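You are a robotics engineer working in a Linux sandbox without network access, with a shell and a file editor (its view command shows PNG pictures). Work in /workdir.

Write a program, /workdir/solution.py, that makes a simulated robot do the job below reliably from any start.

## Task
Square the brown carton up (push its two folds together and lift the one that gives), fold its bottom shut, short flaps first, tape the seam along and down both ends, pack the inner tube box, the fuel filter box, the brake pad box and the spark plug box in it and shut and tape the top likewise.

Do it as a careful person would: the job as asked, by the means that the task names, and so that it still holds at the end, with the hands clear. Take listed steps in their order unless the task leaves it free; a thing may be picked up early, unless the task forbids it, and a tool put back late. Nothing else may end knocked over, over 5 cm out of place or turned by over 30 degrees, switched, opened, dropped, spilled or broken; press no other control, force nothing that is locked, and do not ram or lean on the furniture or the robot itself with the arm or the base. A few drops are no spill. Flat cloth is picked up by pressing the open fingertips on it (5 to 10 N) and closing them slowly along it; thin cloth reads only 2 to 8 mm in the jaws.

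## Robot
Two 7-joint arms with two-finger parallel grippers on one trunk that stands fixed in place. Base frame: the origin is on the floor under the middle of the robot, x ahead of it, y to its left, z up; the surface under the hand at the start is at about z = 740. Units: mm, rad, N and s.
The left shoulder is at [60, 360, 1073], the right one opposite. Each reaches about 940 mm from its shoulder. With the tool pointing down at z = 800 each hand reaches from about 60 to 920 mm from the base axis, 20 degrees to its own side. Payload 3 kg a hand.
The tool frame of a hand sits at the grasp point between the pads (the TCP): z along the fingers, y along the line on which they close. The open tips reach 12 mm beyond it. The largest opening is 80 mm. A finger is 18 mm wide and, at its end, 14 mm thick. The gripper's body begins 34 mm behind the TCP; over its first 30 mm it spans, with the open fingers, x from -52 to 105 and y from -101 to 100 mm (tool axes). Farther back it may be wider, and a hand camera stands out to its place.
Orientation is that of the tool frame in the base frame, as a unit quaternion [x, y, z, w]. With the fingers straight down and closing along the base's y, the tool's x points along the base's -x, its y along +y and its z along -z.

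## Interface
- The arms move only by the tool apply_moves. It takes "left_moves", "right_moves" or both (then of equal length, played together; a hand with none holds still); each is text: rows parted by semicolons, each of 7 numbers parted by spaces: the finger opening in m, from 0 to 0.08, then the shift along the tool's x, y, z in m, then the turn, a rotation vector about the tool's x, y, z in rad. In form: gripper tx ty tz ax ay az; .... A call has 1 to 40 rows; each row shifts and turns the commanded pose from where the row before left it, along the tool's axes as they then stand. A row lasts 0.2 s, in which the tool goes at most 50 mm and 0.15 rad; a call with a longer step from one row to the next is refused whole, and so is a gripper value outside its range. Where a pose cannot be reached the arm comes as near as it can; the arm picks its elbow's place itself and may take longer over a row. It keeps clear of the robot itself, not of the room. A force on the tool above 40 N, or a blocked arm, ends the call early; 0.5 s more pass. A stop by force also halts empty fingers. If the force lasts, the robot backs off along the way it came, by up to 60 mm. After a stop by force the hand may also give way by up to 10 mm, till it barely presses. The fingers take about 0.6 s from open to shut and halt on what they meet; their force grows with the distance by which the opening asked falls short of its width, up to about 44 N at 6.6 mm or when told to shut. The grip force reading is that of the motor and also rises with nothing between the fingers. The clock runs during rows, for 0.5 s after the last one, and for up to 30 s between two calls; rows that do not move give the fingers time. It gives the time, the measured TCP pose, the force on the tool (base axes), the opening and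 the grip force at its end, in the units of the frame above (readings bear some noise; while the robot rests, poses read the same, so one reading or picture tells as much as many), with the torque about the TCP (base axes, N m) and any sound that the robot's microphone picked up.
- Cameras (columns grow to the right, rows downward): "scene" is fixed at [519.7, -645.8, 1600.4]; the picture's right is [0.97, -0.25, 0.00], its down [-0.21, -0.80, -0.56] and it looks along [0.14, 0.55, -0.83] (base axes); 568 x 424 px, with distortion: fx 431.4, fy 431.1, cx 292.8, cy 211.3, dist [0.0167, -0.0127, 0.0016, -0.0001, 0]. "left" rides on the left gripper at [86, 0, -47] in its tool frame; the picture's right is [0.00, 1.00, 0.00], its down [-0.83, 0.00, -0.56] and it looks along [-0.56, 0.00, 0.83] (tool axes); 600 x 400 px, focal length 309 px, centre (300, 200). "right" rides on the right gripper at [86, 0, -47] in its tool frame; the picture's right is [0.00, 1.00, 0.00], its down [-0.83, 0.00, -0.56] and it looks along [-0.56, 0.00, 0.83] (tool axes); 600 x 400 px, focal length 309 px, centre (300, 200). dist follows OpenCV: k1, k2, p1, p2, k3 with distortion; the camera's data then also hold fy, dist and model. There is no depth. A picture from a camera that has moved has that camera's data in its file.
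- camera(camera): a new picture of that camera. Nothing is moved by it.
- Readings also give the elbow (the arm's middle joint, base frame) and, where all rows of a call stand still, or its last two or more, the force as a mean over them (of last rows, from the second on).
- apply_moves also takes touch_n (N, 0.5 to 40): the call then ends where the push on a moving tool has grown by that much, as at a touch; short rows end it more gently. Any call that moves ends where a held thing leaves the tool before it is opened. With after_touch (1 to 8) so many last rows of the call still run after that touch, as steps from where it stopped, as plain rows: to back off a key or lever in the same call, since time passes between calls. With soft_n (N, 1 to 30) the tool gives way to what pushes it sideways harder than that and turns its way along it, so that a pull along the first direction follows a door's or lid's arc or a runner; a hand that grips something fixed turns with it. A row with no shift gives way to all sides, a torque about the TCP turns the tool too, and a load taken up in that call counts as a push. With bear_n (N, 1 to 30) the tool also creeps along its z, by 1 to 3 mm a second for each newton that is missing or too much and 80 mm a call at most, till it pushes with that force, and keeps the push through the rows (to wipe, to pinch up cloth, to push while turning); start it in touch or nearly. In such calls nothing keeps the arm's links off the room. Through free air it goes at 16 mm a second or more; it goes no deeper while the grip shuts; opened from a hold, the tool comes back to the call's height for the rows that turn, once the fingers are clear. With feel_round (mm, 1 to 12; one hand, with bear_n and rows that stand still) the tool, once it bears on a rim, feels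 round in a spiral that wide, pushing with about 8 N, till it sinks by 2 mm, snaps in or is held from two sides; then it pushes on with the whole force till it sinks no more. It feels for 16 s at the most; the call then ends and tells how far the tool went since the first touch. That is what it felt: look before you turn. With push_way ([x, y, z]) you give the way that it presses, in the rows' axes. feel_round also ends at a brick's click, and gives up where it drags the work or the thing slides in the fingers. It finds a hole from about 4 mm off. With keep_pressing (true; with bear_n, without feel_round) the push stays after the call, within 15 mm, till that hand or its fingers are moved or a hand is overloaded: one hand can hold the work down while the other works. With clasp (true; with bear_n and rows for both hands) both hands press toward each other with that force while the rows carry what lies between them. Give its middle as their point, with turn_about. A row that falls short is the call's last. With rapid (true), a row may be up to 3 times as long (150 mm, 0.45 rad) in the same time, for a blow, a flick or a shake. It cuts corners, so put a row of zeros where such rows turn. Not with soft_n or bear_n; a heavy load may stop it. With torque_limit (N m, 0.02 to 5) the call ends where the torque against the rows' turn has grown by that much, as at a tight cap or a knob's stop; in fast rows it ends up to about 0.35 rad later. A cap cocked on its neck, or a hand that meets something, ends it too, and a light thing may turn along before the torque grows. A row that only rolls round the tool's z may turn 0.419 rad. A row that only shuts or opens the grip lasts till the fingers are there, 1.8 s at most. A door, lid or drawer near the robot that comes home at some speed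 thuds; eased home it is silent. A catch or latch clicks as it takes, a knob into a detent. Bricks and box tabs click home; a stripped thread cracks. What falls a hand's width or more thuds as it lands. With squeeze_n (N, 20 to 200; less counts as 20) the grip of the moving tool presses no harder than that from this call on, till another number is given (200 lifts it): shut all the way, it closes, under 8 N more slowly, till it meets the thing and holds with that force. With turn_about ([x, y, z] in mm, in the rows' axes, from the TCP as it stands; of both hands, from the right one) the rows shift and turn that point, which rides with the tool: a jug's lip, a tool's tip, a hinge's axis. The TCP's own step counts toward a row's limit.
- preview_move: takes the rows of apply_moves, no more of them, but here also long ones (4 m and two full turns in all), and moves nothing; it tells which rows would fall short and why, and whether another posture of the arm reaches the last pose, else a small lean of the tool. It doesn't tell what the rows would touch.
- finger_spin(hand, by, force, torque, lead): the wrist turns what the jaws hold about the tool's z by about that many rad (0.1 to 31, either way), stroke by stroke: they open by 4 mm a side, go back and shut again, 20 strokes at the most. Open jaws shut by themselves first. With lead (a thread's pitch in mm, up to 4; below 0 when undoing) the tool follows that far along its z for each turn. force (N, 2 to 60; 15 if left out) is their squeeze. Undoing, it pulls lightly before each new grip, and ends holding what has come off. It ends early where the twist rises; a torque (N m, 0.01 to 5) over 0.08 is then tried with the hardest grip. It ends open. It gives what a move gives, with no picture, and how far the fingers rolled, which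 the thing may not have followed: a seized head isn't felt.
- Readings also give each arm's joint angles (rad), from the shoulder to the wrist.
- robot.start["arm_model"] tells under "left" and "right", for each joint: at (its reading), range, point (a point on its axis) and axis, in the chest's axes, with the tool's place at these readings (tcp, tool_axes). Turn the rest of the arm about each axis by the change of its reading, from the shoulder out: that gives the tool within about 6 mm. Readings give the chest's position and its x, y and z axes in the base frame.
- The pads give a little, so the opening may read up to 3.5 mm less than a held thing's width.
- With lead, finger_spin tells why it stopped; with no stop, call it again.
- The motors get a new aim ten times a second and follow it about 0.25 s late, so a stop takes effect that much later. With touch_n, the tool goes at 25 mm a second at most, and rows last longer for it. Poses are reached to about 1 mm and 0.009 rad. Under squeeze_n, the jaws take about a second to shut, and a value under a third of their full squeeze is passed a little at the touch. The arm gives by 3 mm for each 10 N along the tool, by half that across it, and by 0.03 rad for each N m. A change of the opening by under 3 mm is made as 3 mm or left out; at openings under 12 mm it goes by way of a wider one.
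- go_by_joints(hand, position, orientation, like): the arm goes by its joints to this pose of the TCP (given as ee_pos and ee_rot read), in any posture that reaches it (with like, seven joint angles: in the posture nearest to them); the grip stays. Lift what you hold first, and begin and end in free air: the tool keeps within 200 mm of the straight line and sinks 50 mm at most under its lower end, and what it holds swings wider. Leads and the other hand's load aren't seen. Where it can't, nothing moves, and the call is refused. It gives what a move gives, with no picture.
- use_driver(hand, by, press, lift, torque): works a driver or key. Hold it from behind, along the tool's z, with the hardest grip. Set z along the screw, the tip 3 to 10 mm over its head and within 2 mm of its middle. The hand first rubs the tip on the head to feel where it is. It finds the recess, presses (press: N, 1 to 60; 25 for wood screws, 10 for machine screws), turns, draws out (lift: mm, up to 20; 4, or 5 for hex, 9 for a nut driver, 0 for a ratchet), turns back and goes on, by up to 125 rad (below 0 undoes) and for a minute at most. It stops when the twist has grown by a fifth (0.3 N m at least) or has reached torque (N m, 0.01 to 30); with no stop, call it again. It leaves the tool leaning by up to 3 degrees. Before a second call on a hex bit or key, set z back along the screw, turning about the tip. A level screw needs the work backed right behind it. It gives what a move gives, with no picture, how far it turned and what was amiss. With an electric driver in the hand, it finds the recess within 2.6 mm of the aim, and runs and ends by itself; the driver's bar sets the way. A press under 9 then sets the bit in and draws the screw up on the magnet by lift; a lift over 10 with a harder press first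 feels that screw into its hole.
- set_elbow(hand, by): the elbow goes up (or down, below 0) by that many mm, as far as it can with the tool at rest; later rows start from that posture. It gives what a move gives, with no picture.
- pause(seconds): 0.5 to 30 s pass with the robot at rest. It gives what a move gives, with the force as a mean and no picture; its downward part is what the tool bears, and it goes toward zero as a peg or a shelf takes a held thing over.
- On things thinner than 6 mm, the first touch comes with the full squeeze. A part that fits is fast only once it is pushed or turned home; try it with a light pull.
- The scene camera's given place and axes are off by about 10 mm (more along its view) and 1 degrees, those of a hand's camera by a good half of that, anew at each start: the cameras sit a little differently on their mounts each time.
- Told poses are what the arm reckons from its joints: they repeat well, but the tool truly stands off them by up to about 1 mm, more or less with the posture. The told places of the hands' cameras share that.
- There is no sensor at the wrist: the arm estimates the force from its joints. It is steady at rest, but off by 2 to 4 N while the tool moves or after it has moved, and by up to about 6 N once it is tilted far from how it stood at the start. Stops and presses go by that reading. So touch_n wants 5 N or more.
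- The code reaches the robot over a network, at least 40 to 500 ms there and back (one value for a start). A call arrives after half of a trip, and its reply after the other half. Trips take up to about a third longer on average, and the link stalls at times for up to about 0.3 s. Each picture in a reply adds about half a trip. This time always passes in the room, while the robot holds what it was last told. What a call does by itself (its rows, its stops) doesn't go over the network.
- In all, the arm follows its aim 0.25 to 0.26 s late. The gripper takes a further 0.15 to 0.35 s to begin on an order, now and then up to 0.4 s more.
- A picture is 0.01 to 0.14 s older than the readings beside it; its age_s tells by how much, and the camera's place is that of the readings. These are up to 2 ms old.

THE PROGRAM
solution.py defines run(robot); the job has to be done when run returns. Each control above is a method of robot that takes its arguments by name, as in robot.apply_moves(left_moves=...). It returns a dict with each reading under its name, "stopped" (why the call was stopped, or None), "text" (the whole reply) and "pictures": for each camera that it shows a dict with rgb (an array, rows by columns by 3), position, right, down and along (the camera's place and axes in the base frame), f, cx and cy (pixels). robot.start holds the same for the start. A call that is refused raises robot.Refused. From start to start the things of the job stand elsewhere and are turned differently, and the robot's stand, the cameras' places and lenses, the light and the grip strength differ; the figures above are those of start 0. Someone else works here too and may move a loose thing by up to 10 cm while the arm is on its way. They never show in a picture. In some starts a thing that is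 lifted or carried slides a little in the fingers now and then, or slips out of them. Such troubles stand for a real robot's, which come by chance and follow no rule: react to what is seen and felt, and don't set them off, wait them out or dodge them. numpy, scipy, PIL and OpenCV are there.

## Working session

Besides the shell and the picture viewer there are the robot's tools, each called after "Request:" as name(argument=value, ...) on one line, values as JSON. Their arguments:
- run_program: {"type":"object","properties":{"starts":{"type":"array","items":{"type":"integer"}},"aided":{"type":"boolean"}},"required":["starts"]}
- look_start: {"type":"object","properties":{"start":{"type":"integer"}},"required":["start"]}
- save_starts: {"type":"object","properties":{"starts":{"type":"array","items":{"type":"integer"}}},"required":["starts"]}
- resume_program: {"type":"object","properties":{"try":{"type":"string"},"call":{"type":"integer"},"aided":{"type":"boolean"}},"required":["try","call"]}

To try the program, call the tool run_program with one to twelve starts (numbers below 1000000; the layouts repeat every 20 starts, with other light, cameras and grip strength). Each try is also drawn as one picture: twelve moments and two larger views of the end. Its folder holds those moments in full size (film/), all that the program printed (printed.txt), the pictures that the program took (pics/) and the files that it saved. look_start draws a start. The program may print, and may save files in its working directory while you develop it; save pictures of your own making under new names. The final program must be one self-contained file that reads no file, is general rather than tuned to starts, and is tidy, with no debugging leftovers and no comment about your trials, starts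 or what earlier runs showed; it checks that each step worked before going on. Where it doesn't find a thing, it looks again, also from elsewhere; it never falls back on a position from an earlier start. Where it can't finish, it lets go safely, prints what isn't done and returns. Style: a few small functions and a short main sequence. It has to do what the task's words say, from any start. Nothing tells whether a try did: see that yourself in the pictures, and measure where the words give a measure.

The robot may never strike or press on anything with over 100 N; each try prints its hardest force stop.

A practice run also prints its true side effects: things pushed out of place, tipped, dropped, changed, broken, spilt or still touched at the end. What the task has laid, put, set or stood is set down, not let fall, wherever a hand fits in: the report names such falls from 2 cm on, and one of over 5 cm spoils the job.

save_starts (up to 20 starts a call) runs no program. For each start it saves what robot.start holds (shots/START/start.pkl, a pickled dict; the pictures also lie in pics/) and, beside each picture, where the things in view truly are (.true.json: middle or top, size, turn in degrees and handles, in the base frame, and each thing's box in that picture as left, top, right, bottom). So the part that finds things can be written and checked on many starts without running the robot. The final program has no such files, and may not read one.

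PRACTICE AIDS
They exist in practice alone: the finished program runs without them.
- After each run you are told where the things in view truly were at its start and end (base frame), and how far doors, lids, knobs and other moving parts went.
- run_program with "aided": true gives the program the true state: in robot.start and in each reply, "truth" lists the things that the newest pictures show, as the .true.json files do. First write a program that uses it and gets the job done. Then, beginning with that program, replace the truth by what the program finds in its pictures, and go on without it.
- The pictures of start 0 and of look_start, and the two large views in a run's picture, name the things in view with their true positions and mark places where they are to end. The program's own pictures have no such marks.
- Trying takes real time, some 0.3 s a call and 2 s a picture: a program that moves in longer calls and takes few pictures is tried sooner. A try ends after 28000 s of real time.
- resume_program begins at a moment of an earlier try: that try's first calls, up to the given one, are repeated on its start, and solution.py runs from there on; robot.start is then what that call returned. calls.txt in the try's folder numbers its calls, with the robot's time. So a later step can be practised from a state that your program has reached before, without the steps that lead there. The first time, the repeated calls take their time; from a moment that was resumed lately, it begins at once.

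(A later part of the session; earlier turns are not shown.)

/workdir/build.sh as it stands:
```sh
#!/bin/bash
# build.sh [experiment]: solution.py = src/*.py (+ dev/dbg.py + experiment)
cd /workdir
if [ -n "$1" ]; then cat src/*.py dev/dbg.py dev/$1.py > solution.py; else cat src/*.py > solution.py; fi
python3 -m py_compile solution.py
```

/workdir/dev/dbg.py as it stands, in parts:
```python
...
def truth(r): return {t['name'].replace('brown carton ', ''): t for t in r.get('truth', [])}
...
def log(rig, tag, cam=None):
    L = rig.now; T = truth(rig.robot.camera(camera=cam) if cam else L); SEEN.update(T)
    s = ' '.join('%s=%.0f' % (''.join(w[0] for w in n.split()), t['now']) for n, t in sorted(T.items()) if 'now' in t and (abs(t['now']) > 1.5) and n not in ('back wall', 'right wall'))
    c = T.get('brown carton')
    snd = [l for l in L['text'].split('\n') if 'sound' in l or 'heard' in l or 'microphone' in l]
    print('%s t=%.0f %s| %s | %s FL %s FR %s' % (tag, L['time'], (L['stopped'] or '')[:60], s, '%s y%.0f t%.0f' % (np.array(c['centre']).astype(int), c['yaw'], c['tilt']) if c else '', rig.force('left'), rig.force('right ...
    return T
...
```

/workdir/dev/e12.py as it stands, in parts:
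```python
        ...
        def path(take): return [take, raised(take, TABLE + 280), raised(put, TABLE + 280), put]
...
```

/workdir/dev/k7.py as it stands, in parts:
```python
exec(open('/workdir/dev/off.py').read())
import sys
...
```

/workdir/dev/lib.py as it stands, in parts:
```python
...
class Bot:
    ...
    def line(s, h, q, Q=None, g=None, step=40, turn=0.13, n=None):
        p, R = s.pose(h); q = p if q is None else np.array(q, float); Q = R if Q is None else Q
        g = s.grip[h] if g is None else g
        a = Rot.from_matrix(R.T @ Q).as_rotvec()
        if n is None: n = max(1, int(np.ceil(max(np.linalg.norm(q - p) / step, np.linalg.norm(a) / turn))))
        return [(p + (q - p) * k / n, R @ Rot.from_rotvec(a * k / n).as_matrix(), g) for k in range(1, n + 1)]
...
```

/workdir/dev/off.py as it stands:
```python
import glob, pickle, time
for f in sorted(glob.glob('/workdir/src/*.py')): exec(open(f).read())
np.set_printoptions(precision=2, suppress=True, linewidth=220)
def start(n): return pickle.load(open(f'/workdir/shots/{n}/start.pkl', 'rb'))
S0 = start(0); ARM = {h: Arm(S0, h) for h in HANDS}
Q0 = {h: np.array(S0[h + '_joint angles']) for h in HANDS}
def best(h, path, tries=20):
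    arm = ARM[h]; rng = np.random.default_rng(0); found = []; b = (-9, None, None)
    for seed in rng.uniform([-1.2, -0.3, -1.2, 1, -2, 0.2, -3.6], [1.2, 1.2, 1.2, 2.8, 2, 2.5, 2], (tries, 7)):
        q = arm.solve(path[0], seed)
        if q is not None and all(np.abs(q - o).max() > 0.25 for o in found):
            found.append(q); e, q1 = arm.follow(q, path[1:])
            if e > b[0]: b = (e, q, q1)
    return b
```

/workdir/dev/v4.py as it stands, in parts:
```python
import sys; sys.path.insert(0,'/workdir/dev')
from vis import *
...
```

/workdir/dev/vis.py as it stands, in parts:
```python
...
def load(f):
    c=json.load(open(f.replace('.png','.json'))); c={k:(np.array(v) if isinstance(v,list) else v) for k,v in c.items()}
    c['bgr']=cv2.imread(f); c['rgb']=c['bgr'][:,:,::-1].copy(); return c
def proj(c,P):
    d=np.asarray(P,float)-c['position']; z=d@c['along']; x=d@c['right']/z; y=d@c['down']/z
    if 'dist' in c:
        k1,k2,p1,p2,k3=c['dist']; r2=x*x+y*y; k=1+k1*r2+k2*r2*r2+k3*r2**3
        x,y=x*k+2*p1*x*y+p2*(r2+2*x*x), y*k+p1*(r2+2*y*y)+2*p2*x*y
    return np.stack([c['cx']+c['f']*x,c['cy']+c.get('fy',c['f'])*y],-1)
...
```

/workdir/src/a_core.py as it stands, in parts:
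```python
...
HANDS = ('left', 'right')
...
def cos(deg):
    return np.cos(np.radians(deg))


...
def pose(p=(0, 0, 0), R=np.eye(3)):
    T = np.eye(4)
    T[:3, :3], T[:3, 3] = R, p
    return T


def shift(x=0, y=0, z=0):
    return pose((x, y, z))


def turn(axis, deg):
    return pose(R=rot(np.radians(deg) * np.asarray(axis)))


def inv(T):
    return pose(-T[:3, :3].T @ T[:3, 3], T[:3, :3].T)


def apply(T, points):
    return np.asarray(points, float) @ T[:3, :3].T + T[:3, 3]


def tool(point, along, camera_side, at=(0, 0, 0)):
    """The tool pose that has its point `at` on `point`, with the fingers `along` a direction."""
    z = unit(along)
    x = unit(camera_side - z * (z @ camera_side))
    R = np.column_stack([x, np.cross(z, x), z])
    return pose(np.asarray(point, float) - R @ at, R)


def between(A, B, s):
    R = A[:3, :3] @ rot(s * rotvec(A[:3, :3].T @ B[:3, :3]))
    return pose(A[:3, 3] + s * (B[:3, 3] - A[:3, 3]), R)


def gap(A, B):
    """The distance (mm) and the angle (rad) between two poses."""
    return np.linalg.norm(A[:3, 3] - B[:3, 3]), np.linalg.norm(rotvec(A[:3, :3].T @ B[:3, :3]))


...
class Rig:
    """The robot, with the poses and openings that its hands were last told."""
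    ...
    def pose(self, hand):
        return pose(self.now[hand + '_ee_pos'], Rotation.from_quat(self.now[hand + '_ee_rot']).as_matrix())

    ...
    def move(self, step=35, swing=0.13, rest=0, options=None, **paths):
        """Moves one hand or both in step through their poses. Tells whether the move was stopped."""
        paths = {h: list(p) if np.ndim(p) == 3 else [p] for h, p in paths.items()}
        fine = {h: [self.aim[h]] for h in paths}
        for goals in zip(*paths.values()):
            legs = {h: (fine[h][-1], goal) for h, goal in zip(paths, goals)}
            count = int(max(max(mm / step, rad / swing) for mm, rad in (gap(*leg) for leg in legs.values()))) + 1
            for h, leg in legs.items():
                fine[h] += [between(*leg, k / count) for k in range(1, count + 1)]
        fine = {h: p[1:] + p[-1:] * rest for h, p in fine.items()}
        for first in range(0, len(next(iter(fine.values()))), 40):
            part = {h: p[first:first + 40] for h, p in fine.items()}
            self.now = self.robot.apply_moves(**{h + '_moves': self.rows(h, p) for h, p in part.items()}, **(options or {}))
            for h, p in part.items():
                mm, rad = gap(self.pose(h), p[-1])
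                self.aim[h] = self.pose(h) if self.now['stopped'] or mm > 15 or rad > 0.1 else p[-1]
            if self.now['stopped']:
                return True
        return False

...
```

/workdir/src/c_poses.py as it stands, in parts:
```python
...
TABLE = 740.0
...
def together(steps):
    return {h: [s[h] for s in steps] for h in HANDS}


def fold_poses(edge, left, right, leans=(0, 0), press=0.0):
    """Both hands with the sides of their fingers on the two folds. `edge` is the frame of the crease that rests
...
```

Request:
run_program(starts=[3], aided=true)

```text
start 3: the program ran to its end; ended at 41 s after 19 calls; force stops 1, the hardest at 44 N; side effects: none; picture: runs/057_start3/film.png
truly, at the start (base frame, mm): brown carton middle [577.0, -319.0, 742.0], turned -90.0 degrees; inner tube box middle [779.0, -122.0, 762.0], turned -40.0 degrees; brown carton inside top [527.0, -318.0, 818.0], turned -90.0 degrees; fuel filter box middle [542.0, -20.0, 760.0], turned -177.0 degrees; brake pad box middle [653.0, -117.0, 751.0], turned 27.0 degrees; spark plug box middle [763.0, 21.0, 753.0], turned 177.0 degrees; brown carton left bottom flap middle [487.0, -288.0, 748.0], turned to 0.0 degrees (shut 90.0, open 0.0); brown carton front bottom flap middle [483.0, -318.0, 742.0], turned to 0.0 degrees (shut 90.0, open 0.0); brown carton back bottom flap middle [482.0, -468.0, 751.0], turned to 0.0 degrees (shut 90.0, open 0.0); brown carton left wall middle [577.0, -288.0, 748.0], turned to 2.0 degrees (shut 90.0, open 0.0); brown carton right bottom flap middle [485.0, -498.0, 744.0], turned to -0.0 degrees (shut 90.0, open 0.0); brown carton back wall middle [575.0, -468.0, 751.0], turned to 178.0 degrees (shut 90.0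, open 0.0); brown carton right wall middle [575.0, -499.0, 744.0], turned to 2.0 degrees (shut 90.0, open 0.0); brown carton left top flap middle [667.0, -289.0, 748.0], turned to 0.0 degrees (shut 90.0, open 0.0); brown carton front top flap middle [670.0, -319.0, 742.0], turned to 0.0 degrees (shut 90.0, open 0.0); brown carton back top flap middle [669.0, -469.0, 751.0], turned to 0.0 degrees (shut 90.0, open 0.0)
truly, at the end (base frame, mm): brown carton middle [540.0, -287.0, 742.0], turned -82.0 degrees; inner tube box middle [779.0, -122.0, 762.0], turned -40.0 degrees; fuel filter box middle [542.0, -20.0, 760.0], turned -177.0 degrees; brake pad box middle [653.0, -117.0, 751.0], turned 27.0 degrees; spark plug box middle [763.0, 21.0, 753.0], turned 177.0 degrees; brown carton back wall middle [560.0, -435.0, 751.0], turned to 178.0 degrees (shut 90.0, open 0.0); brown carton left wall middle [536.0, -257.0, 748.0], turned to 2.0 degrees (shut 90.0, open 0.0); brown carton right wall middle [564.0, -465.0, 744.0], turned to 2.0 degrees (shut 90.0, open 0.0); brown carton back bottom flap middle [467.0, -448.0, 751.0], turned to 0.0 degrees (shut 90.0, open 0.0); brown carton front bottom flap middle [447.0, -299.0, 742.0], turned to 0.0 degrees (shut 90.0, open 0.0); brown carton back top flap middle [653.0, -423.0, 751.0], turned to 0.0 degrees (shut 90.0, open 0.0); brown carton front top flap middle [633.0, -274.0, 742.0], turned to 0.0 degrees (shut 90.0, open 0.0); brown carton left bottom flap middle [447.0, -269.0, 748.0], turned to 0.0 degrees (shut 90.0, open 0.0); brown carton right bottom flap middle [475.0, -477.0, 744.0], turned to -0.0 degrees (shut 90.0, open 0.0); brown carton left top flap middle [625.0, -245.0, 748.0], turned to 0.1 degrees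 (shut 90.0, open 0.0); brown carton right top flap middle [653.0, -453.0, 744.0], turned to -0.0 degrees (shut 90.0, open 0.0)
truly, parts that move: brown carton left bottom flap turns from 90 (shut) to 0 (open) degrees: 0 at the start, 0 to 0 on the way, 0 at the end; brown carton front bottom flap turns from 90 (shut) to 0 (open) degrees: 0 at the start, 0 to 0 on the way, 0 at the end; brown carton back bottom flap turns from 90 (shut) to 0 (open) degrees: 0 at the start, 0 to 0 on the way, 0 at the end; brown carton left wall turns from 90 (shut) to 0 (open) degrees: 2 at the start, 2 to 6.2 on the way, 2 at the end; brown carton right bottom flap turns from 90 (shut) to 0 (open) degrees: -0 at the start, -0 to -0 on the way, -0 at the end; brown carton back wall turns from 90 (shut) to 0 (open) degrees: 178 at the start, 173.8 to 178 on the way, 178 at the end; brown carton right wall turns from 90 (shut) to 0 (open) degrees: 2 at the start, 2 to 6.2 on the way, 2 at the end; brown carton left top flap turns from 90 (shut) to 0 (open) degrees: 0 at the start, 0 to 0.1 on the way, 0.1 at the end
(577 -424 yaw 0.0)
want (552 -389 yaw 8.0)
      travel left ease 0.37 best 0.37 [ 0.6  0.9  0.4  1.2 -0.2  0.9 -0.7]
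      travel right ease 0.19 best 0.77 [-0.3  0.1 -0.   2.2  0.   0.7 -1.8]
down t=12 | lw=2 | [ 577 -319  742] y-90 t0 FL [-1.7 -1.7  8.5] FR [-3.6  1.1  9.8]
dragged t=16 | lw=2 | [ 541 -287  742] y-82 t0 FL [ 1.5 -1.9  8.5] FR [ 0.4 -3.   6. ]
[np.float64(22.100000000000023), np.float64(25.200000000000045)]
got (556 -391 yaw 8.0)
down t=20 | lw=2 | [ 541 -287  742] y-82 t0 FL [ 0.8 -1.2  2.5] FR [-1.2  1.2 -1.3]
push t=23 | lw=6 | [ 540 -288  742] y-82 t0 FL [-4.9 30.7  0.6] FR [  3.2 -30.1   0.5]
open t=24 stopped in row 3 (left hand): the force on the tool passed i| lw=2 | [ 540 -287  742] y-82 t0 FL [ 0.  -0.4  1.3] FR [-1.7  0.5 -0.9]
right off t=38 | lw=2 | [ 540 -287  742] y-82 t0 FL [0.3 1.8 0.8] FR [-1.3  0.6  0. ]
free t=41 | lw=2 | [ 540 -287  742] y-82 t0 FL [-0.5 -1.1  1.5] FR [-1.6  0.5 -0.2]
{'name': 'brown carton right wall', 'centre': [564.0, -465.0, 744.0], 'moves': 'turns', 'axis': [-0.99, -0.13, 0.0], 'pivot': [554.0, -391.0, 743.0], 'now': 2.0, 'shut_open': [90.0, 0.0]} (545 -154 yaw 0.0)
```

```bash
cd /workdir && cut -c1-200 runs/057_start3/calls.txt | head -20; ls runs/057_start3 runs/057_start3/film; grep -h "push\|open" runs/0[012]*/printed.txt | cut -c1-170 | tail -24
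```

```text
1 0.1 s camera
2 3.7 s apply_moves
3 5.1 s apply_moves
4 8.6 s go_by_joints
5 10.3 s apply_moves
6 11.7 s apply_moves
7 15.7 s apply_moves
8 17.0 s apply_moves
9 17.0 s camera
10 18.6 s apply_moves
11 19.8 s apply_moves
12 22.6 s apply_moves
13 23.7 s apply_moves
14 23.7 s camera
15 32.3 s apply_moves
16 35.5 s apply_moves
17 38.3 s apply_moves
18 40.6 s apply_moves
19 40.7 s camera
runs/057_start3:
calls.txt
film
film.png
pics
printed.txt
solution.py

runs/057_start3/film:
00_0s.png
01_0s.png
02_5s.png
03_10s.png
04_16s.png
05_17s.png
06_23s.png
07_24s.png
08_32s.png
09_38s.png
10_41s.png
11_41s.png
push -470 t=6.5  | bbf=0 btf=0 bw=178 fbf=0 ftf=0 lbf=0 ltf=0 lw=2 rbf=-0 | ([620.0, -205.0, 742.0], -90.0, 0)
push -467 t=7.6  | bbf=0 btf=0 bw=178 fbf=-0 ftf=0 lbf=0 ltf=0 lw=2 rbf=-0 | ([620.0, -203.0, 742.0], -90.0, 0)
push -464 t=8.7  | bbf=0 btf=0 bw=178 fbf=0 ftf=0 lbf=0 ltf=0 lw=2 rbf=-0 | ([620.0, -202.0, 742.0], -90.0, 0)
push -461 t=9.8  | bbf=0 btf=0 bw=178 fbf=0 ftf=0 lbf=0 ltf=0 lw=2 rbf=-0 | ([621.0, -200.0, 742.0], -90.0, 0)
push -458 t=10.9  | bbf=0 btf=0 bw=178 fbf=0 ftf=0 lbf=0 ltf=0 lw=2 rbf=-0 | ([621.0, -199.0, 742.0], -90.0, 0)
push -455 t=12.0  | bbf=0 btf=0 bw=178 fbf=0 ftf=0 lbf=0 ltf=0 lw=2 rbf=-0 | ([621.0, -197.0, 742.0], -90.0, 0)
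push -450 t=13.1 stopped in row 2 (right hand): the force on the tool passed its limit at 43 N (the readings are from after the stop); the commanded pose is now the measu
pushed t=13.1 stopped in row 2 (right hand): the force on the tool passed its limit at 43 N (the readings are from after the stop); the commanded pose is now the measured
push t=7.3  | bbf=0 btf=0 bw=178 fbf=0 ftf=0 lbf=0 ltf=0 lw=2 rbf=-0 | ([620.0, -203.0, 742.0], -90.0, 0)
pushed t=19.0  | bbf=0.3 btf=0.3 bw=178 fbf=-0 ftf=-0 lbf=0.2 ltf=0.2 lw=2 rbf=0.1 | ([623.0, -193.0, 742.0], -91.0, 0)
opened t=17.0  | bbf=-0 btf=-0 bw=172.2 fbf=-0 ftf=-0 lbf=-0 ltf=-0 lw=7.8 | ([570.0, -104.0, 746.0], -90.0, 2)
opened t=34.4  | bbf=0 btf=0 bw=175.8 fbf=0 ftf=0.1 lbf=0 ltf=0 lw=4.2 | ([570.0, -104.0, 742.0], -90.0, 0)
opened t=47.6  | bbf=0 btf=0 bw=170.5 fbf=0 ftf=0.1 lbf=0 ltf=0 lw=9.5 rbf=-0 | ([570.0, -103.0, 756.0], -90.0, 8)
open t=23.0 stopped in row 3 (left hand): the force on the tool passed its limit at 40 N (the readings are from after the  | btf=0 bw=104.8 fbf=0 ftf=0 lbf=0 ltf=0 lw=75.
open t=27.4  | btf=0 bw=45.3 fbf=0 ftf=0.1 lbf=0 ltf=0 lw=134.7 rbf=-0 | ([570.0, -167.0, 838.0], -90.0, 68)
push t=12 | lw=2 | [ 570 -105  742] y-90 t0 FL [ 0.6 12.9  2.7] FR [ -0.9 -10.8   0.8]
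push t=13 | lw=2 | [ 570 -104  746] y-90 t0 FL [-0.3 12.5 -0.7] FR [ -0.6 -10.3  -0.6]
push t=14 | lw=5 | [ 571 -104  742] y-90 t0 FL [-1.1 27.8  1.2] FR [ -0.5 -24.9   1.3]
push t=15 | lw=6 | [ 571 -104  743] y-90 t1 FL [-1.  30.7  1.2] FR [ -0.1 -29.4   2. ]
open t=23 | lw=135 | [ 569 -170  841] y-90 t71 FL [ 0.2 12.3  3.5] FR [ 0.  -7.8 -2. ]
push t=12 | lw=6 | [ 629 -163  743] y-89 t1 FL [-2.6 27.3  0.2] FR [  1.4 -28.8   0.3]
open t=20 | lw=135 | [ 627 -228  841] y-88 t70 FL [ 0.5  4.2 -0.8] FR [ 0.9 -2.7 -0.7]
push t=13 | lw=6 | [526 -65 743] y-93 t1 FL [ 1.1 33.1 -0.2] FR [ -0.6 -32.7   0.5]
open t=21 | lw=135 | [ 521 -130  841] y-92 t71 FL [1.1 4.7 0.1] FR [-0.6 -3.2 -2.8]
```

```bash
cd /workdir && cat > dev/e17.py <<'E'
def true_edge(rig, cam='scene'):
    c = truth(rig.robot.camera(camera=cam)); c = c.get('brown carton')
    return pose((*c['centre'][:2], TABLE)) @ turn(Z, c['yaw'] + 90) @ shift(y=-105)
def run(robot):
    rig = Rig(robot); rig.jaw.update(left=40, right=40)
    edge = true_edge(rig)
    def flat(p, lift): return {h: shift(z=lift + {'left': 1, 'right': 3}[h]) @ T for h, T in fold_poses(edge, 0, 0, (0, 0), p).items()}
    def L(tag): log(rig, tag + ' ' + ' '.join(str(apply(inv(edge), rig.pose(h)[:3, 3])[1:]) for h in HANDS))
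    for p in ((3, 0), (6, 0), (6, 6), (10, 6), (13, 6), (15, 8)):
        rig.move(step=4, **flat(*p)); L('push %d %d' % p)
    def arc(a, E): return fold_poses(E, a / 2, a / 2, [np.clip(0.4 * a - 12, 0, 32)] * 2, max(0, 14 - a / 2.5))
    for a in (8, 10, 12, 16, 20, 25, 30, 38, 45):
        if rig.move(step=4, **arc(a, edge)): L('stop'); break
        L('arc %d' % a)
E
./build.sh e17
```

```text
(no output)
```

Request:
resume_program(try="057_start3", call=11, aided=true)

```text
start 3: the program ran to its end; ended at 28 s after 9 calls; force stops 1, the hardest at 41 N; side effects: none; picture: runs/058_start3/film.png
truly, at the start (base frame, mm): brown carton middle [577.0, -319.0, 742.0], turned -90.0 degrees; inner tube box middle [779.0, -122.0, 762.0], turned -40.0 degrees; brown carton inside top [527.0, -318.0, 818.0], turned -90.0 degrees; fuel filter box middle [542.0, -20.0, 760.0], turned -177.0 degrees; brake pad box middle [653.0, -117.0, 751.0], turned 27.0 degrees; spark plug box middle [763.0, 21.0, 753.0], turned 177.0 degrees; brown carton left bottom flap middle [487.0, -288.0, 748.0], turned to 0.0 degrees (shut 90.0, open 0.0); brown carton front bottom flap middle [483.0, -318.0, 742.0], turned to 0.0 degrees (shut 90.0, open 0.0); brown carton back bottom flap middle [482.0, -468.0, 751.0], turned to 0.0 degrees (shut 90.0, open 0.0); brown carton left wall middle [577.0, -288.0, 748.0], turned to 2.0 degrees (shut 90.0, open 0.0); brown carton right bottom flap middle [485.0, -498.0, 744.0], turned to -0.0 degrees (shut 90.0, open 0.0); brown carton back wall middle [575.0, -468.0, 751.0], turned to 178.0 degrees (shut 90.0, open 0.0); brown carton right wall middle [575.0, -499.0, 744.0], turned to 2.0 degrees (shut 90.0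, open 0.0); brown carton left top flap middle [667.0, -289.0, 748.0], turned to 0.0 degrees (shut 90.0, open 0.0); brown carton front top flap middle [670.0, -319.0, 742.0], turned to 0.0 degrees (shut 90.0, open 0.0); brown carton back top flap middle [669.0, -469.0, 751.0], turned to 0.0 degrees (shut 90.0, open 0.0)
truly, at the end (base frame, mm): brown carton middle [541.0, -294.0, 742.0], turned -83.0 degrees; inner tube box middle [779.0, -122.0, 762.0], turned -40.0 degrees; fuel filter box middle [542.0, -20.0, 760.0], turned -177.0 degrees; brake pad box middle [653.0, -117.0, 751.0], turned 27.0 degrees; spark plug box middle [763.0, 21.0, 753.0], turned 177.0 degrees; brown carton left wall middle [537.0, -264.0, 748.0], turned to 2.0 degrees (shut 90.0, open 0.0); brown carton right wall middle [565.0, -472.0, 744.0], turned to 2.0 degrees (shut 90.0, open 0.0); brown carton back wall middle [561.0, -442.0, 751.0], turned to 178.0 degrees (shut 90.0, open 0.0); brown carton left top flap middle [627.0, -252.0, 748.0], turned to 0.0 degrees (shut 90.0, open 0.0); brown carton right top flap middle [654.0, -461.0, 744.0], turned to -0.0 degrees (shut 90.0, open 0.0); brown carton left bottom flap middle [448.0, -276.0, 748.0], turned to 0.1 degrees (shut 90.0, open 0.0); brown carton right bottom flap middle [476.0, -484.0, 744.0], turned to 0.1 degrees (shut 90.0, open 0.0); blue tape gun middle [649.0, -647.0, 769.0], turned 0.0 degrees; brown carton back top flap middle [654.0, -430.0, 751.0], turned to 0.0 degrees (shut 90.0, open 0.0); brown carton front top flap middle [634.0, -282.0, 742.0], turned to 0.4 degrees (shut 90.0, open 0.0); brown carton back bottom flap middle [468.0, -455.0, 751.0], turned to 0.0 degrees (shut 90.0, open 0.0)
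truly, parts that move: brown carton left bottom flap turns from 90 (shut) to 0 (open) degrees: 0 at the start, 0 to 0.1 on the way, 0.1 at the end; brown carton front bottom flap turns from 90 (shut) to 0 (open) degrees: 0 at the start, 0 to 0.2 on the way, 0.2 at the end; brown carton back bottom flap turns from 90 (shut) to 0 (open) degrees: 0 at the start, 0 to 0 on the way, 0 at the end; brown carton left wall turns from 90 (shut) to 0 (open) degrees: 2 at the start, 2 to 10.1 on the way, 2 at the end; brown carton right bottom flap turns from 90 (shut) to 0 (open) degrees: -0 at the start, -0 to 0.1 on the way, 0.1 at the end; brown carton back wall turns from 90 (shut) to 0 (open) degrees: 178 at the start, 169.9 to 178 on the way, 178 at the end; brown carton right wall turns from 90 (shut) to 0 (open) degrees: 2 at the start, 2 to 2 on the way, 2 at the end; brown carton left top flap turns from 90 (shut) to 0 (open) degrees: 0 at the start, 0 to 0 on the way, 0 at the end
push 3 0 [218.   12.2] [-159.2   16. ] t=21 | lw=2 | [ 542 -288  742] y-82 t0 FL [-0.8  4.6  3. ] FR [ 0.  -6.  -0.6]
push 6 0 [217.7  11.9] [-159.2   16.5] t=22 | lw=2 | [ 542 -288  742] y-82 t0 FL [-3.4 11.8  6.5] FR [  0.7 -12.8  -0.7]
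push 6 6 [217.9  15.5] [-158.9   22.1] t=23 | lw=2 | [ 541 -288  746] y-82 t1 FL [-2.9 11.5  0.3] FR [  0.9 -10.5  -1.1]
push 10 6 [217.5  13.4] [-158.7   23.3] t=24 | lw=2 | [ 542 -288  744] y-83 t1 FL [-2.3 20.  -0.4] FR [  2.  -18.9  -0.4]
push 13 6 [217.   13.1] [-159.2   24.1] t=24 | lw=5 | [ 542 -288  742] y-83 t0 FL [-4.1 26.  -0.5] FR [  3.6 -26.3  -0.2]
push 15 8 [217.  14.] [-158.5   26.7] t=25 | lw=6 | [ 543 -288  742] y-83 t0 FL [-4.9 30.6 -0.6] FR [  4.  -29.6   0.7]
arc 8 [211.   26.8] [-164.4   27.4] t=27 | lw=10 | [ 542 -294  749] y-83 t4 FL [-4.1 36.8  0.5] FR [  3.7 -35.5   1.2]
stop [210.5  27. ] [-163.6   26.7] t=28 stopped in row 2 (left hand): the force on the tool passed i| lw=2 | [ 541 -294  742] y-83 t0 FL [-0.2  0.6  0. ] FR [-1.3  0.4 -1.5]
```

```bash
cd /workdir && grep -ho "stopped in row[^|]*\|fell short[^|]*\|short by[^|]*" runs/*/printed.txt | sed 's/[0-9.]\+/N/g' | cut -c1-330 | sort | uniq -c | sort -rn | head -12
python3 - <<'E'
import re
s=open('/workdir/src/a_core.py').read()
s=s.replace("""                mm, rad = gap(self.pose(h), p[-1])
                self.aim[h] = self.pose(h) if self.now['stopped'] or mm > 15 or rad > 0.1 else p[-1]
""","""                self.aim[h] = self.pose(h) if self.now['stopped'] else p[-1]
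""")
open('/workdir/src/a_core.py','w').write(s)
E
cat > dev/e17.py <<'E'
def true_edge(rig, cam='scene'):
    c = truth(rig.robot.camera(camera=cam)); c = c.get('brown carton')
    return pose((*c['centre'][:2], TABLE)) @ turn(Z, c['yaw'] + 90) @ shift(y=-105)
def run(robot):
    rig = Rig(robot); rig.jaw.update(left=40, right=40)
    edge = true_edge(rig)
    def flat(p, lift): return {h: shift(z=lift + {'left': 1, 'right': 3}[h]) @ T for h, T in fold_poses(edge, 0, 0, (0, 0), p).items()}
    def L(tag): log(rig, tag + ' ' + ' '.join(str(apply(inv(rig.aim[h]), rig.pose(h)[:3, 3])) for h in HANDS))
    rig.move(step=4, **together([flat(*p) for p in ((6, 0), (6, 0), (6, 6), (6, 6), (13, 6), (15, 8))])); L('push')
    W = pose((545, -230, TABLE)); goal = W @ shift(y=76)
    def arc(a, E): return fold_poses(E, a / 2, a / 2, [np.clip(0.4 * a - 12, 0, 32)] * 2, max(0, 15 - 180 * (1 - cos(a / 2))))
    for a in (12, 20, 30, 45, 60, 75, 90, 105, 120, 128, 133):
        if rig.move(step=10, **arc(a, between(edge, goal, (1 - cos(a / 2)) / (1 - cos(66.5))))): L('stop'); return
        L('arc %d' % a)
    rig.move(step=8, **together([fold_poses(goal, le, ri, (32, lr)) for le, ri, lr in ((60, 55, 32), (62, 36, 28), (65, 24, 20), (68, 16, 20))]))
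    rig.move(step=5, right=shift(y=-48, z=24) @ rig.aim['right']); log(rig, 'right off')
    rig.move(step=5, left=shift(y=36, z=18) @ rig.aim['left']); T = log(rig, 'free', 'scene')
    print(T['right wall'], T['left wall'], goal[:2, 3])
    rig.move(left=shift(y=60, z=100) @ rig.aim['left'], right=shift(y=-60, z=200) @ rig.aim['right'])
    rig.move(48, left=tool((1000, 0, 1100), -Z, Y)); print(rig.now['text'][:400]); print(rig.pose('left')[:3, 3])
    rig.move(48, left=tool((600, 0, 1100), -Z, Y)); print(rig.now['text'][:200]); print(rig.pose('left')[:3, 3])
E
./build.sh e17
```

```text
      4 stopped in row N (left hand): the force on the tool passed i
      2 stopped in row N (right hand): the force on the tool passed its limit at N N (the readings are from after the stop); the commanded pose is now the measured one 
      2 stopped in row N (right hand): the force on the tool changed by as much as was asked; the commanded pose now lies on the row's line, as far along as the tool got
      1 stopped in row N (right hand): the force on the tool passed its limit at N N (the readings are from after the 
      1 stopped in row N (right hand): the force on the tool passed 
      1 stopped in row N (right hand): the force on the tool changed F [-N, N, N] T [-N, -N, -N] w N N [N N N] [N, N] [N, -N, N] [] []
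      1 stopped in row N (right hand): the force on the tool changed F [-N, -N, N] T [-N, N, -N] w N N [  N  -N -N] [N, N] []
      1 stopped in row N (ri F [-N, N, -N] w N [N N N] [N, -N, N] []
      1 stopped in row N (ri F [-N, -N, N] w N [ N -N  N] [N, -N, N] []
      1 stopped in row N (ri F [-N, -N, -N] w N [ N -N  N] [N, -N, N] [] [N, N, N, N, N, N, N]
      1 stopped in row N (ri F [-N, -N, -N] w N [ N -N  N] [N, -N, N] []
      1 stopped in row N (ri F [-N, -N, -N] w N [ N -N   N] [N, -N, N] [] [N, N, N, N, N, N, N]
```

Request:
resume_program(try="057_start3", call=11, aided=true)

```text
start 3: the program ran to its end; ended at 54 s after 20 calls; force stops 0; side effects: none; picture: runs/059_start3/film.png
truly, at the start (base frame, mm): brown carton middle [577.0, -319.0, 742.0], turned -90.0 degrees; inner tube box middle [779.0, -122.0, 762.0], turned -40.0 degrees; brown carton inside top [527.0, -318.0, 818.0], turned -90.0 degrees; fuel filter box middle [542.0, -20.0, 760.0], turned -177.0 degrees; brake pad box middle [653.0, -117.0, 751.0], turned 27.0 degrees; spark plug box middle [763.0, 21.0, 753.0], turned 177.0 degrees; brown carton left bottom flap middle [487.0, -288.0, 748.0], turned to 0.0 degrees (shut 90.0, open 0.0); brown carton front bottom flap middle [483.0, -318.0, 742.0], turned to 0.0 degrees (shut 90.0, open 0.0); brown carton back bottom flap middle [482.0, -468.0, 751.0], turned to 0.0 degrees (shut 90.0, open 0.0); brown carton left wall middle [577.0, -288.0, 748.0], turned to 2.0 degrees (shut 90.0, open 0.0); brown carton right bottom flap middle [485.0, -498.0, 744.0], turned to -0.0 degrees (shut 90.0, open 0.0); brown carton back wall middle [575.0, -468.0, 751.0], turned to 178.0 degrees (shut 90.0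, open 0.0); brown carton right wall middle [575.0, -499.0, 744.0], turned to 2.0 degrees (shut 90.0, open 0.0); brown carton left top flap middle [667.0, -289.0, 748.0], turned to 0.0 degrees (shut 90.0, open 0.0); brown carton front top flap middle [670.0, -319.0, 742.0], turned to 0.0 degrees (shut 90.0, open 0.0); brown carton back top flap middle [669.0, -469.0, 751.0], turned to 0.0 degrees (shut 90.0, open 0.0)
truly, at the end (base frame, mm): brown carton middle [545.0, -113.0, 839.0], turned -90.0 degrees; inner tube box middle [779.0, -122.0, 762.0], turned -40.0 degrees; brake pad box middle [656.0, -102.0, 751.0], turned 18.0 degrees; spark plug box middle [763.0, 21.0, 753.0], turned 177.0 degrees; brown carton left bottom flap middle [455.0, -148.0, 938.0], turned to 0.0 degrees (shut 90.0, open 0.0); brown carton back wall middle [545.0, -266.0, 841.0], turned to 113.3 degrees (shut 90.0, open 0.0); brown carton back top flap middle [639.0, -266.0, 841.0], turned to 0.0 degrees (shut 90.0, open 0.0); brown carton back bottom flap middle [451.0, -266.0, 841.0], turned to 0.0 degrees (shut 90.0, open 0.0); brown carton left wall middle [545.0, -148.0, 938.0], turned to 66.7 degrees (shut 90.0, open 0.0); brown carton front bottom flap middle [451.0, -113.0, 839.0], turned to 0.0 degrees (shut 90.0, open 0.0); brown carton left top flap middle [635.0, -148.0, 938.0], turned to 0.0 degrees (shut 90.0, open 0.0); brown carton right wall middle [545.0, -231.0, 742.0], turned to 66.7 degrees (shut 90.0, open 0.0); brown carton right top flap middle [635.0, -231.0, 742.0], turned to 0.0 degrees (shut 90.0, open 0.0); brown carton right bottom flap middle [455.0, -231.0, 742.0], turned to 0.0 degrees (shut 90.0, open 0.0); blue tape gun middle [649.0, -647.0, 769.0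], turned 0.0 degrees; brown carton front top flap middle [639.0, -113.0, 839.0], turned to 0.7 degrees (shut 90.0, open 0.0)
truly, parts that move: brown carton left bottom flap turns from 90 (shut) to 0 (open) degrees: 0 at the start, 0 to 0 on the way, 0 at the end; brown carton front bottom flap turns from 90 (shut) to 0 (open) degrees: 0 at the start, 0 to 0 on the way, 0 at the end; brown carton back bottom flap turns from 90 (shut) to 0 (open) degrees: 0 at the start, 0 to 0 on the way, 0 at the end; brown carton left wall turns from 90 (shut) to 0 (open) degrees: 2 at the start, 2 to 132.8 on the way, 66.7 at the end; brown carton right bottom flap turns from 90 (shut) to 0 (open) degrees: -0 at the start, -0 to -0 on the way, 0 at the end; brown carton back wall turns from 90 (shut) to 0 (open) degrees: 178 at the start, 47.2 to 178 on the way, 113.3 at the end; brown carton right wall turns from 90 (shut) to 0 (open) degrees: 2 at the start, 2 to 132.8 on the way, 66.7 at the end; brown carton left top flap turns from 90 (shut) to 0 (open) degrees: 0 at the start, 0 to 0 on the way, 0 at the end
24 | lw=12 | [ 542 -287  749] y-83 t4 FL [-4.  27.9 -0.1] FR [  3.9 -29.4   1.3]
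arc 20 [9.9 2.7 4.9] [12.7  0.5 -4.4] t=25 | lw=20 | [ 542 -284  757] y-83 t8 FL [-4.1 23.   2.4] FR [  4.2 -26.3   1.4]
arc 30 [6.2 2.  2.4] [ 9.2 -0.2 -4.1] t=26 | lw=31 | [ 542 -279  767] y-83 t14 FL [-3.1 16.5  2.6] FR [  2.  -19.4   2.8]
arc 45 [2.3 0.2 1.7] [ 1.8 -0.8 -0.7] t=27 | lw=43 | [ 541 -264  780] y-83 t21 FL [ 0.1  2.  -0.6] FR [-1.  -3.8 -2. ]
arc 60 [1.5 0.6 0.5] [ 0.9 -0.5 -1. ] t=28 | lw=58 | [ 542 -246  793] y-84 t28 FL [-0.8  1.8  0.8] FR [ 0.8 -2.5 -2. ]
arc 75 [1.3 0.1 0.8] [ 0.4 -0.7 -0.7] t=30 | lw=74 | [ 543 -226  804] y-85 t36 FL [-0.2  1.6  0.1] FR [-1.1 -2.1 -2.4]
arc 90 [1.7 0.5 0.1] [-0.1 -1.  -0.5] t=31 | lw=90 | [ 544 -200  814] y-86 t44 FL [-0.5  0.3 -0.8] FR [ 0.  -2.6 -1.3]
arc 105 [ 1.   0.3 -0.5] [ 0.2 -1.1 -0.1] t=33 | lw=105 | [ 545 -171  824] y-87 t52 FL [-1.1  0.3  0.9] FR [ 0.1 -1.4 -2.1]
arc 120 [ 1.2 -0.1  0. ] [ 0.3 -1.  -0.7] t=35 | lw=120 | [ 544 -140  831] y-89 t59 FL [-0.6  1.5  0.6] FR [-0.7 -1.7 -1.3]
arc 128 [1.3 0.5 0.1] [ 0.2 -1.7 -1.2] t=37 | lw=128 | [ 545 -122  835] y-89 t63 FL [0.2 0.9 1.9] FR [-2.6 -2.8  0. ]
arc 133 [ 0.9 -0.3 -0.2] [-0.2 -1.5 -1.1] t=38 | lw=133 | [ 545 -111  836] y-90 t66 FL [-0.6 -0.2  1.5] FR [-1.6 -2.1  1.3]
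right off t=45 | lw=67 | [ 545 -114  840] y-90 t67 FL [-1.3  2.2  5.3] FR [-1.6  1.9 -1.3]
free t=47 | lw=67 | [ 545 -113  839] y-90 t67 FL [-0.6 -0.2  1. ] FR [-1.3  1.9 -1.4]
{'name': 'brown carton right wall', 'centre': [545.0, -231.0, 742.0], 'moves': 'turns', 'axis': [-1.0, 0.0, 0.0], 'pivot': [545.0, -156.0, 743.0], 'now': 66.7, 'shut_open': [90.0, 0.0]} {'name': 'brown carton left wall', 'centre': [545.0, -148.0, 938.0], 'moves': 'turns', 'axis': [-1.0, 0.0, 0.0], 'pivot': [545.0, -223.0, 937.0], 'now': 66.7, 'shut_open': [90.0, 0.0]} [ 545. -154.]
time: 51.4
left_ee_pos: [783.3, 16.3, 1079.9]
left_ee_rot: [0.702, 0.7, -0.093, 0.095]
left_contact_force: [-1.2, -0.7, 0.2]
left_ft_torque: [0.13, -0.3, -0.13]
left_gripper_width: 40.0
left_grasp_force: 0.1
left_joint angles: [0.173, 1.049, 0.668, 0.557, -0.337, 1.503, -1.066]
left_elbow: [353.3, 256.9, 1174.1]
left hand out of reach, approached as far as the arm can: row 6 (row 6: the arm is str
[ 783.3   16.3 1079.9]
time: 54.3
left_ee_pos: [383.9, 17.0, 1079.7]
left_ee_rot: [0.7, 0.701, -0.093, 0.097]
left_contact_force: [-0.6, -0.3, 1.6]
left_ft_torque: [0.07, -0.05, -0.06]
left_gripper_width: 40.0
left_grasp_fo
[ 383.9   17.  1079.7]
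```

```bash
cd /workdir
cat > dev/v5.py <<'E'
import pickle, glob, cv2, numpy as np
ims=[]
for f in sorted(glob.glob('/workdir/runs/055*/survey.pkl')):
    d=pickle.load(open(f,'rb'))
    ims.append(np.hstack([cv2.resize(d['pics'][k]['rgb'][:,:,::-1],None,fx=.5,fy=.5,interpolation=cv2.INTER_AREA) for k in (0,1,2)]))
M=np.hstack([np.vstack(ims[:6]),np.vstack(ims[6:])]); cv2.imwrite('/workdir/v/a.png',M); print(M.shape)
E
python3 dev/v5.py
```

```text
(1200, 1800, 3)
```

View /workdir/v/a.png

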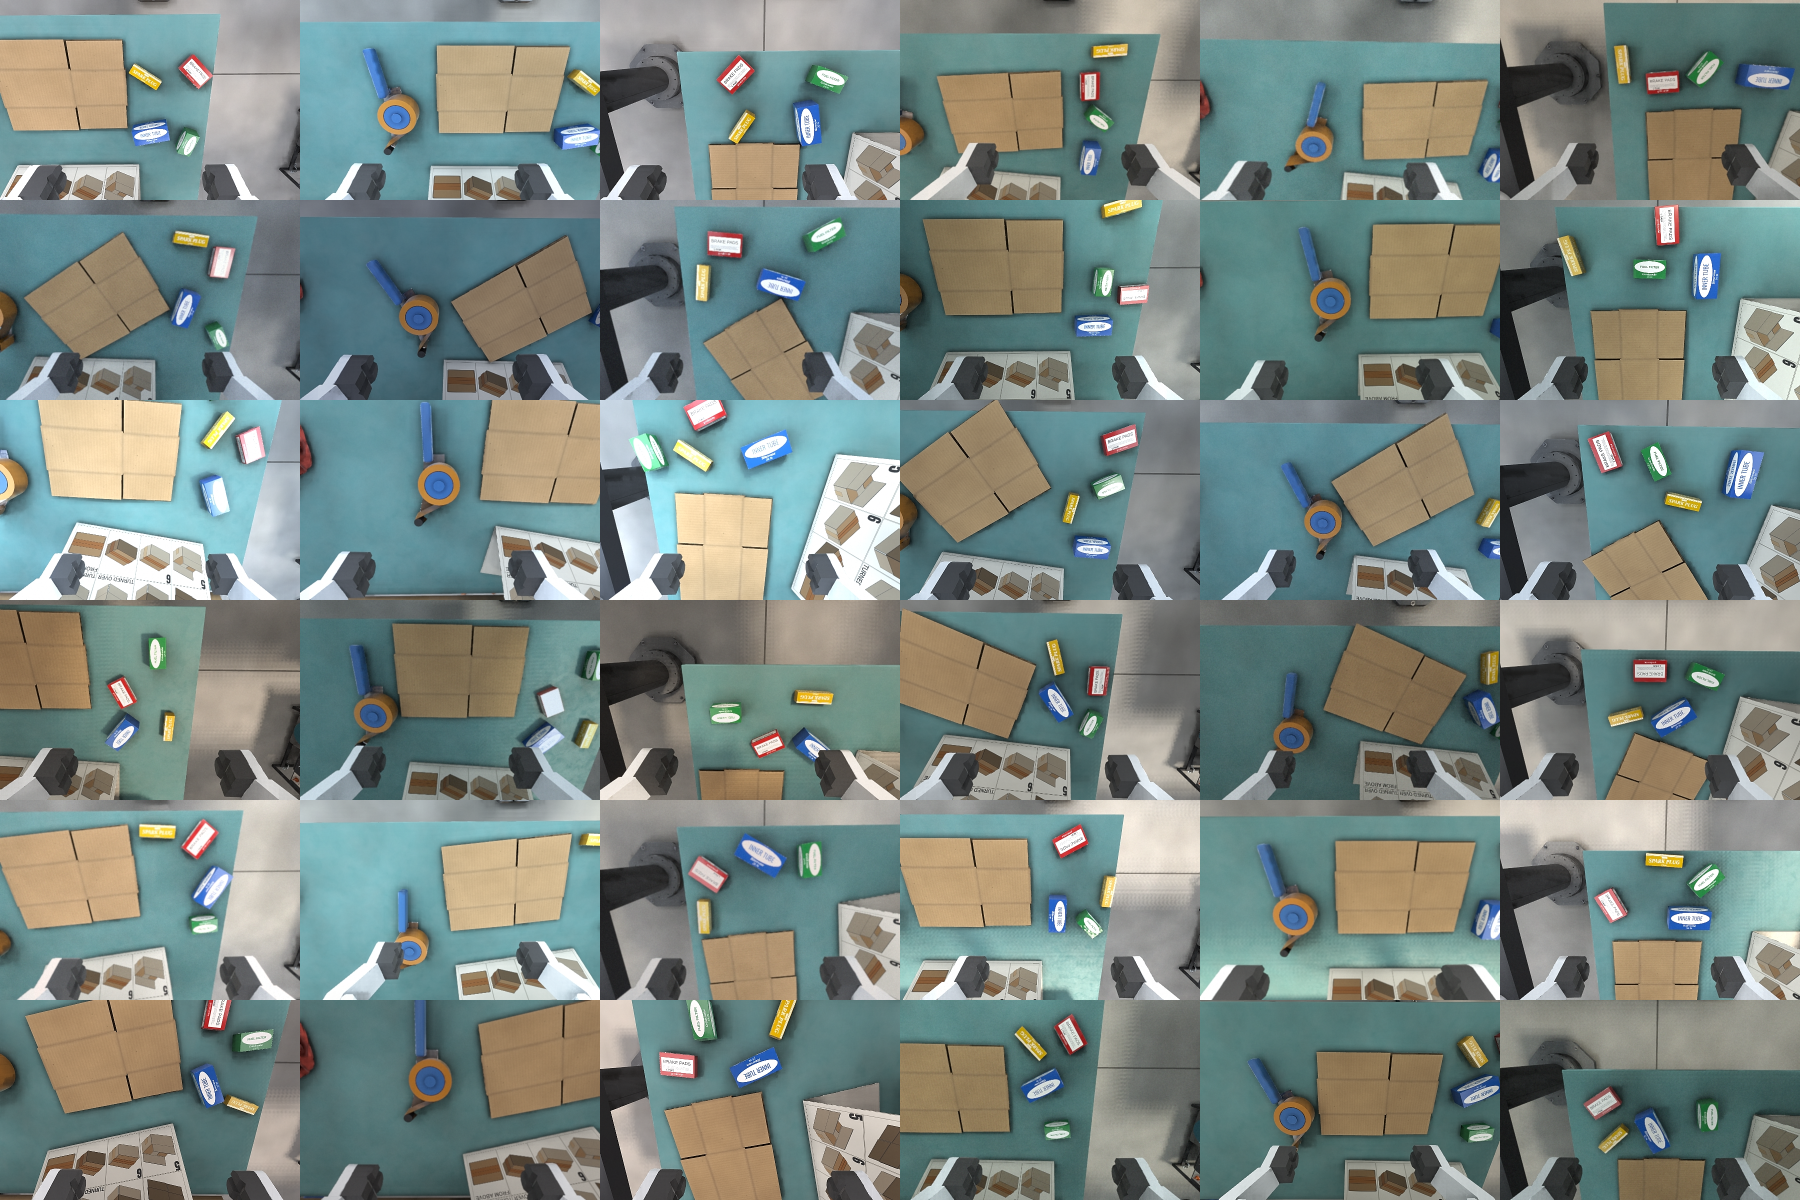

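```bash
cd /workdir && cat > dev/v6.py <<'E'
exec(open('/workdir/dev/off.py').read())
import sys; sys.path.insert(0,'/workdir/dev')
from vis import proj
def corners(c, size, yaw):
    return apply(pose(c) @ turn(Z, yaw), [(x*size[0]/2, y*size[1]/2, z*size[2]/2) for x in (-1,1) for y in (-1,1) for z in (-1,1)])
im = np.zeros((900, 1400, 3), np.uint8) + 30
def plot(ab, col, off):
    u = (off + 330 + ab[:,0]*105).astype(int); v = (450 - ab[:,1]*150).astype(int)
    ok = (u>=0)&(u<1400)&(v>=0)&(v<900); im[v[ok], u[ok]] = col
COL = {'inner tube box': (255,120,0), 'fuel filter box': (0,255,0), 'brake pad box': (0,0,255), 'spark plug box': (0,255,255), 'carton': (255,0,255), 'table': (255,255,255), 'gun': (0,128,255)}
rng = np.random.default_rng(0)
for f in sorted(glob.glob('/workdir/runs/055*/survey.pkl')):
    d = pickle.load(open(f,'rb')); T = d['truth']; line = f[-19:-11]
    for k, p in enumerate(d['pics']):
        rgb = p['rgb']; L = np.log(cv2.blur(rgb,(3,3)).astype(float) + 8); ab = np.dstack([L[...,0]-L[...,1], L[...,2]-L[...,1]])
        hsv = cv2.cvtColor(rgb, cv2.COLOR_RGB2HSV); teal = (hsv[...,0]>70)&(hsv[...,0]<104)&(hsv[...,1]>60)
        ref = np.median(ab[teal], 0)
        if k < 2: line += ' | f%.0f %s %s %.2f' % (p['f'], ref, np.median(rgb[teal],0).astype(int), teal.mean())
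        sets = {'table': cv2.erode(teal.astype(np.uint8), np.ones((5,5)))>0}
        for n in list(COL)[:4] + ['back wall', 'blue tape gun']:
            if n not in T: continue
            t = T[n]
            P = corners(t['centre'], t['size'], t['yaw']) if 'box' in n else corners(t['centre'], (150,150,1), 0) if n == 'back wall' else corners(apply(pose(t['centre'])@turn(Z,t['yaw']), (38,8,25)), (70,70,1), 0)
            m = np.zeros(rgb.shape[:2], np.uint8); cv2.fillConvexPoly(m, cv2.convexHull(proj(p, P).astype(np.int32)), 1)
            sets['carton' if n == 'back wall' else 'gun' if 'gun' in n else n] = cv2.erode(m, np.ones((9,9)))>0
        for n, m in sets.items():
            if m.sum() > 50:
                s = ab[m][rng.integers(0, m.sum(), 250)]; plot(s, COL[n], 0); plot(s - ref, COL[n], 640)
    print(line)
for off in (0, 640):
    for a in np.arange(-2, 3.1, .5): cv2.putText(im, '%.1f' % a, (int(off+330+a*105)-10, 890), 0, .4, (200,200,200)); cv2.line(im,(int(off+330+a*105),870),(int(off+330+a*105),878),(200,200,200))
for b in np.arange(-2.5, 2.6, .5): cv2.putText(im, '%.1f' % b, (2, int(450-b*150)+4), 0, .4, (200,200,200))
cv2.imwrite('/workdir/v/a.png', im[200:])
E
python3 dev/v6.py
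```

```text
_start20 | f309 [-0.31  0.03] [112 156 161] 0.34 | f309 [-0.38  0.06] [108 162 172] 0.54
_start21 | f309 [-0.37  0.07] [ 82 122 131] 0.41 | f309 [-0.37  0.1 ] [ 74 111 124] 0.58
_start22 | f309 [-0.36  0.05] [131 194 208] 0.38 | f309 [-0.36  0.06] [ 97 144 154] 0.58
_start23 | f309 [-0.27 -0.04] [ 82 111 107] 0.10 | f309 [-0.36  0.02] [ 73 110 113] 0.42
_start24 | f309 [-0.31  0.01] [109 152 153] 0.35 | f309 [-0.36  0.03] [118 172 178] 0.54
_start25 | f309 [-0.28  0.  ] [ 83 113 113] 0.40 | f309 [-0.29  0.01] [ 79 109 109] 0.57
_start26 | f309 [-0.31 -0.03] [ 88 124 120] 0.38 | f309 [-0.35  0.  ] [ 98 143 144] 0.51
_start27 | f309 [-0.36  0.  ] [ 77 115 115] 0.43 | f309 [-0.37 -0.02] [ 84 126 124] 0.62
_start28 | f309 [-0.35  0.04] [ 84 124 129] 0.37 | f309 [-0.37  0.06] [ 88 131 140] 0.55
_start29 | f309 [-0.32  0.01] [ 77 109 110] 0.28 | f309 [-0.33  0.  ] [ 69 100 100] 0.49
_start30 | f309 [-0.31  0.01] [111 157 158] 0.27 | f309 [-0.31 -0.02] [102 143 140] 0.42
_start31 | f309 [-0.35 -0.02] [ 75 111 108] 0.35 | f309 [-0.33 -0.02] [ 81 116 114] 0.61
```

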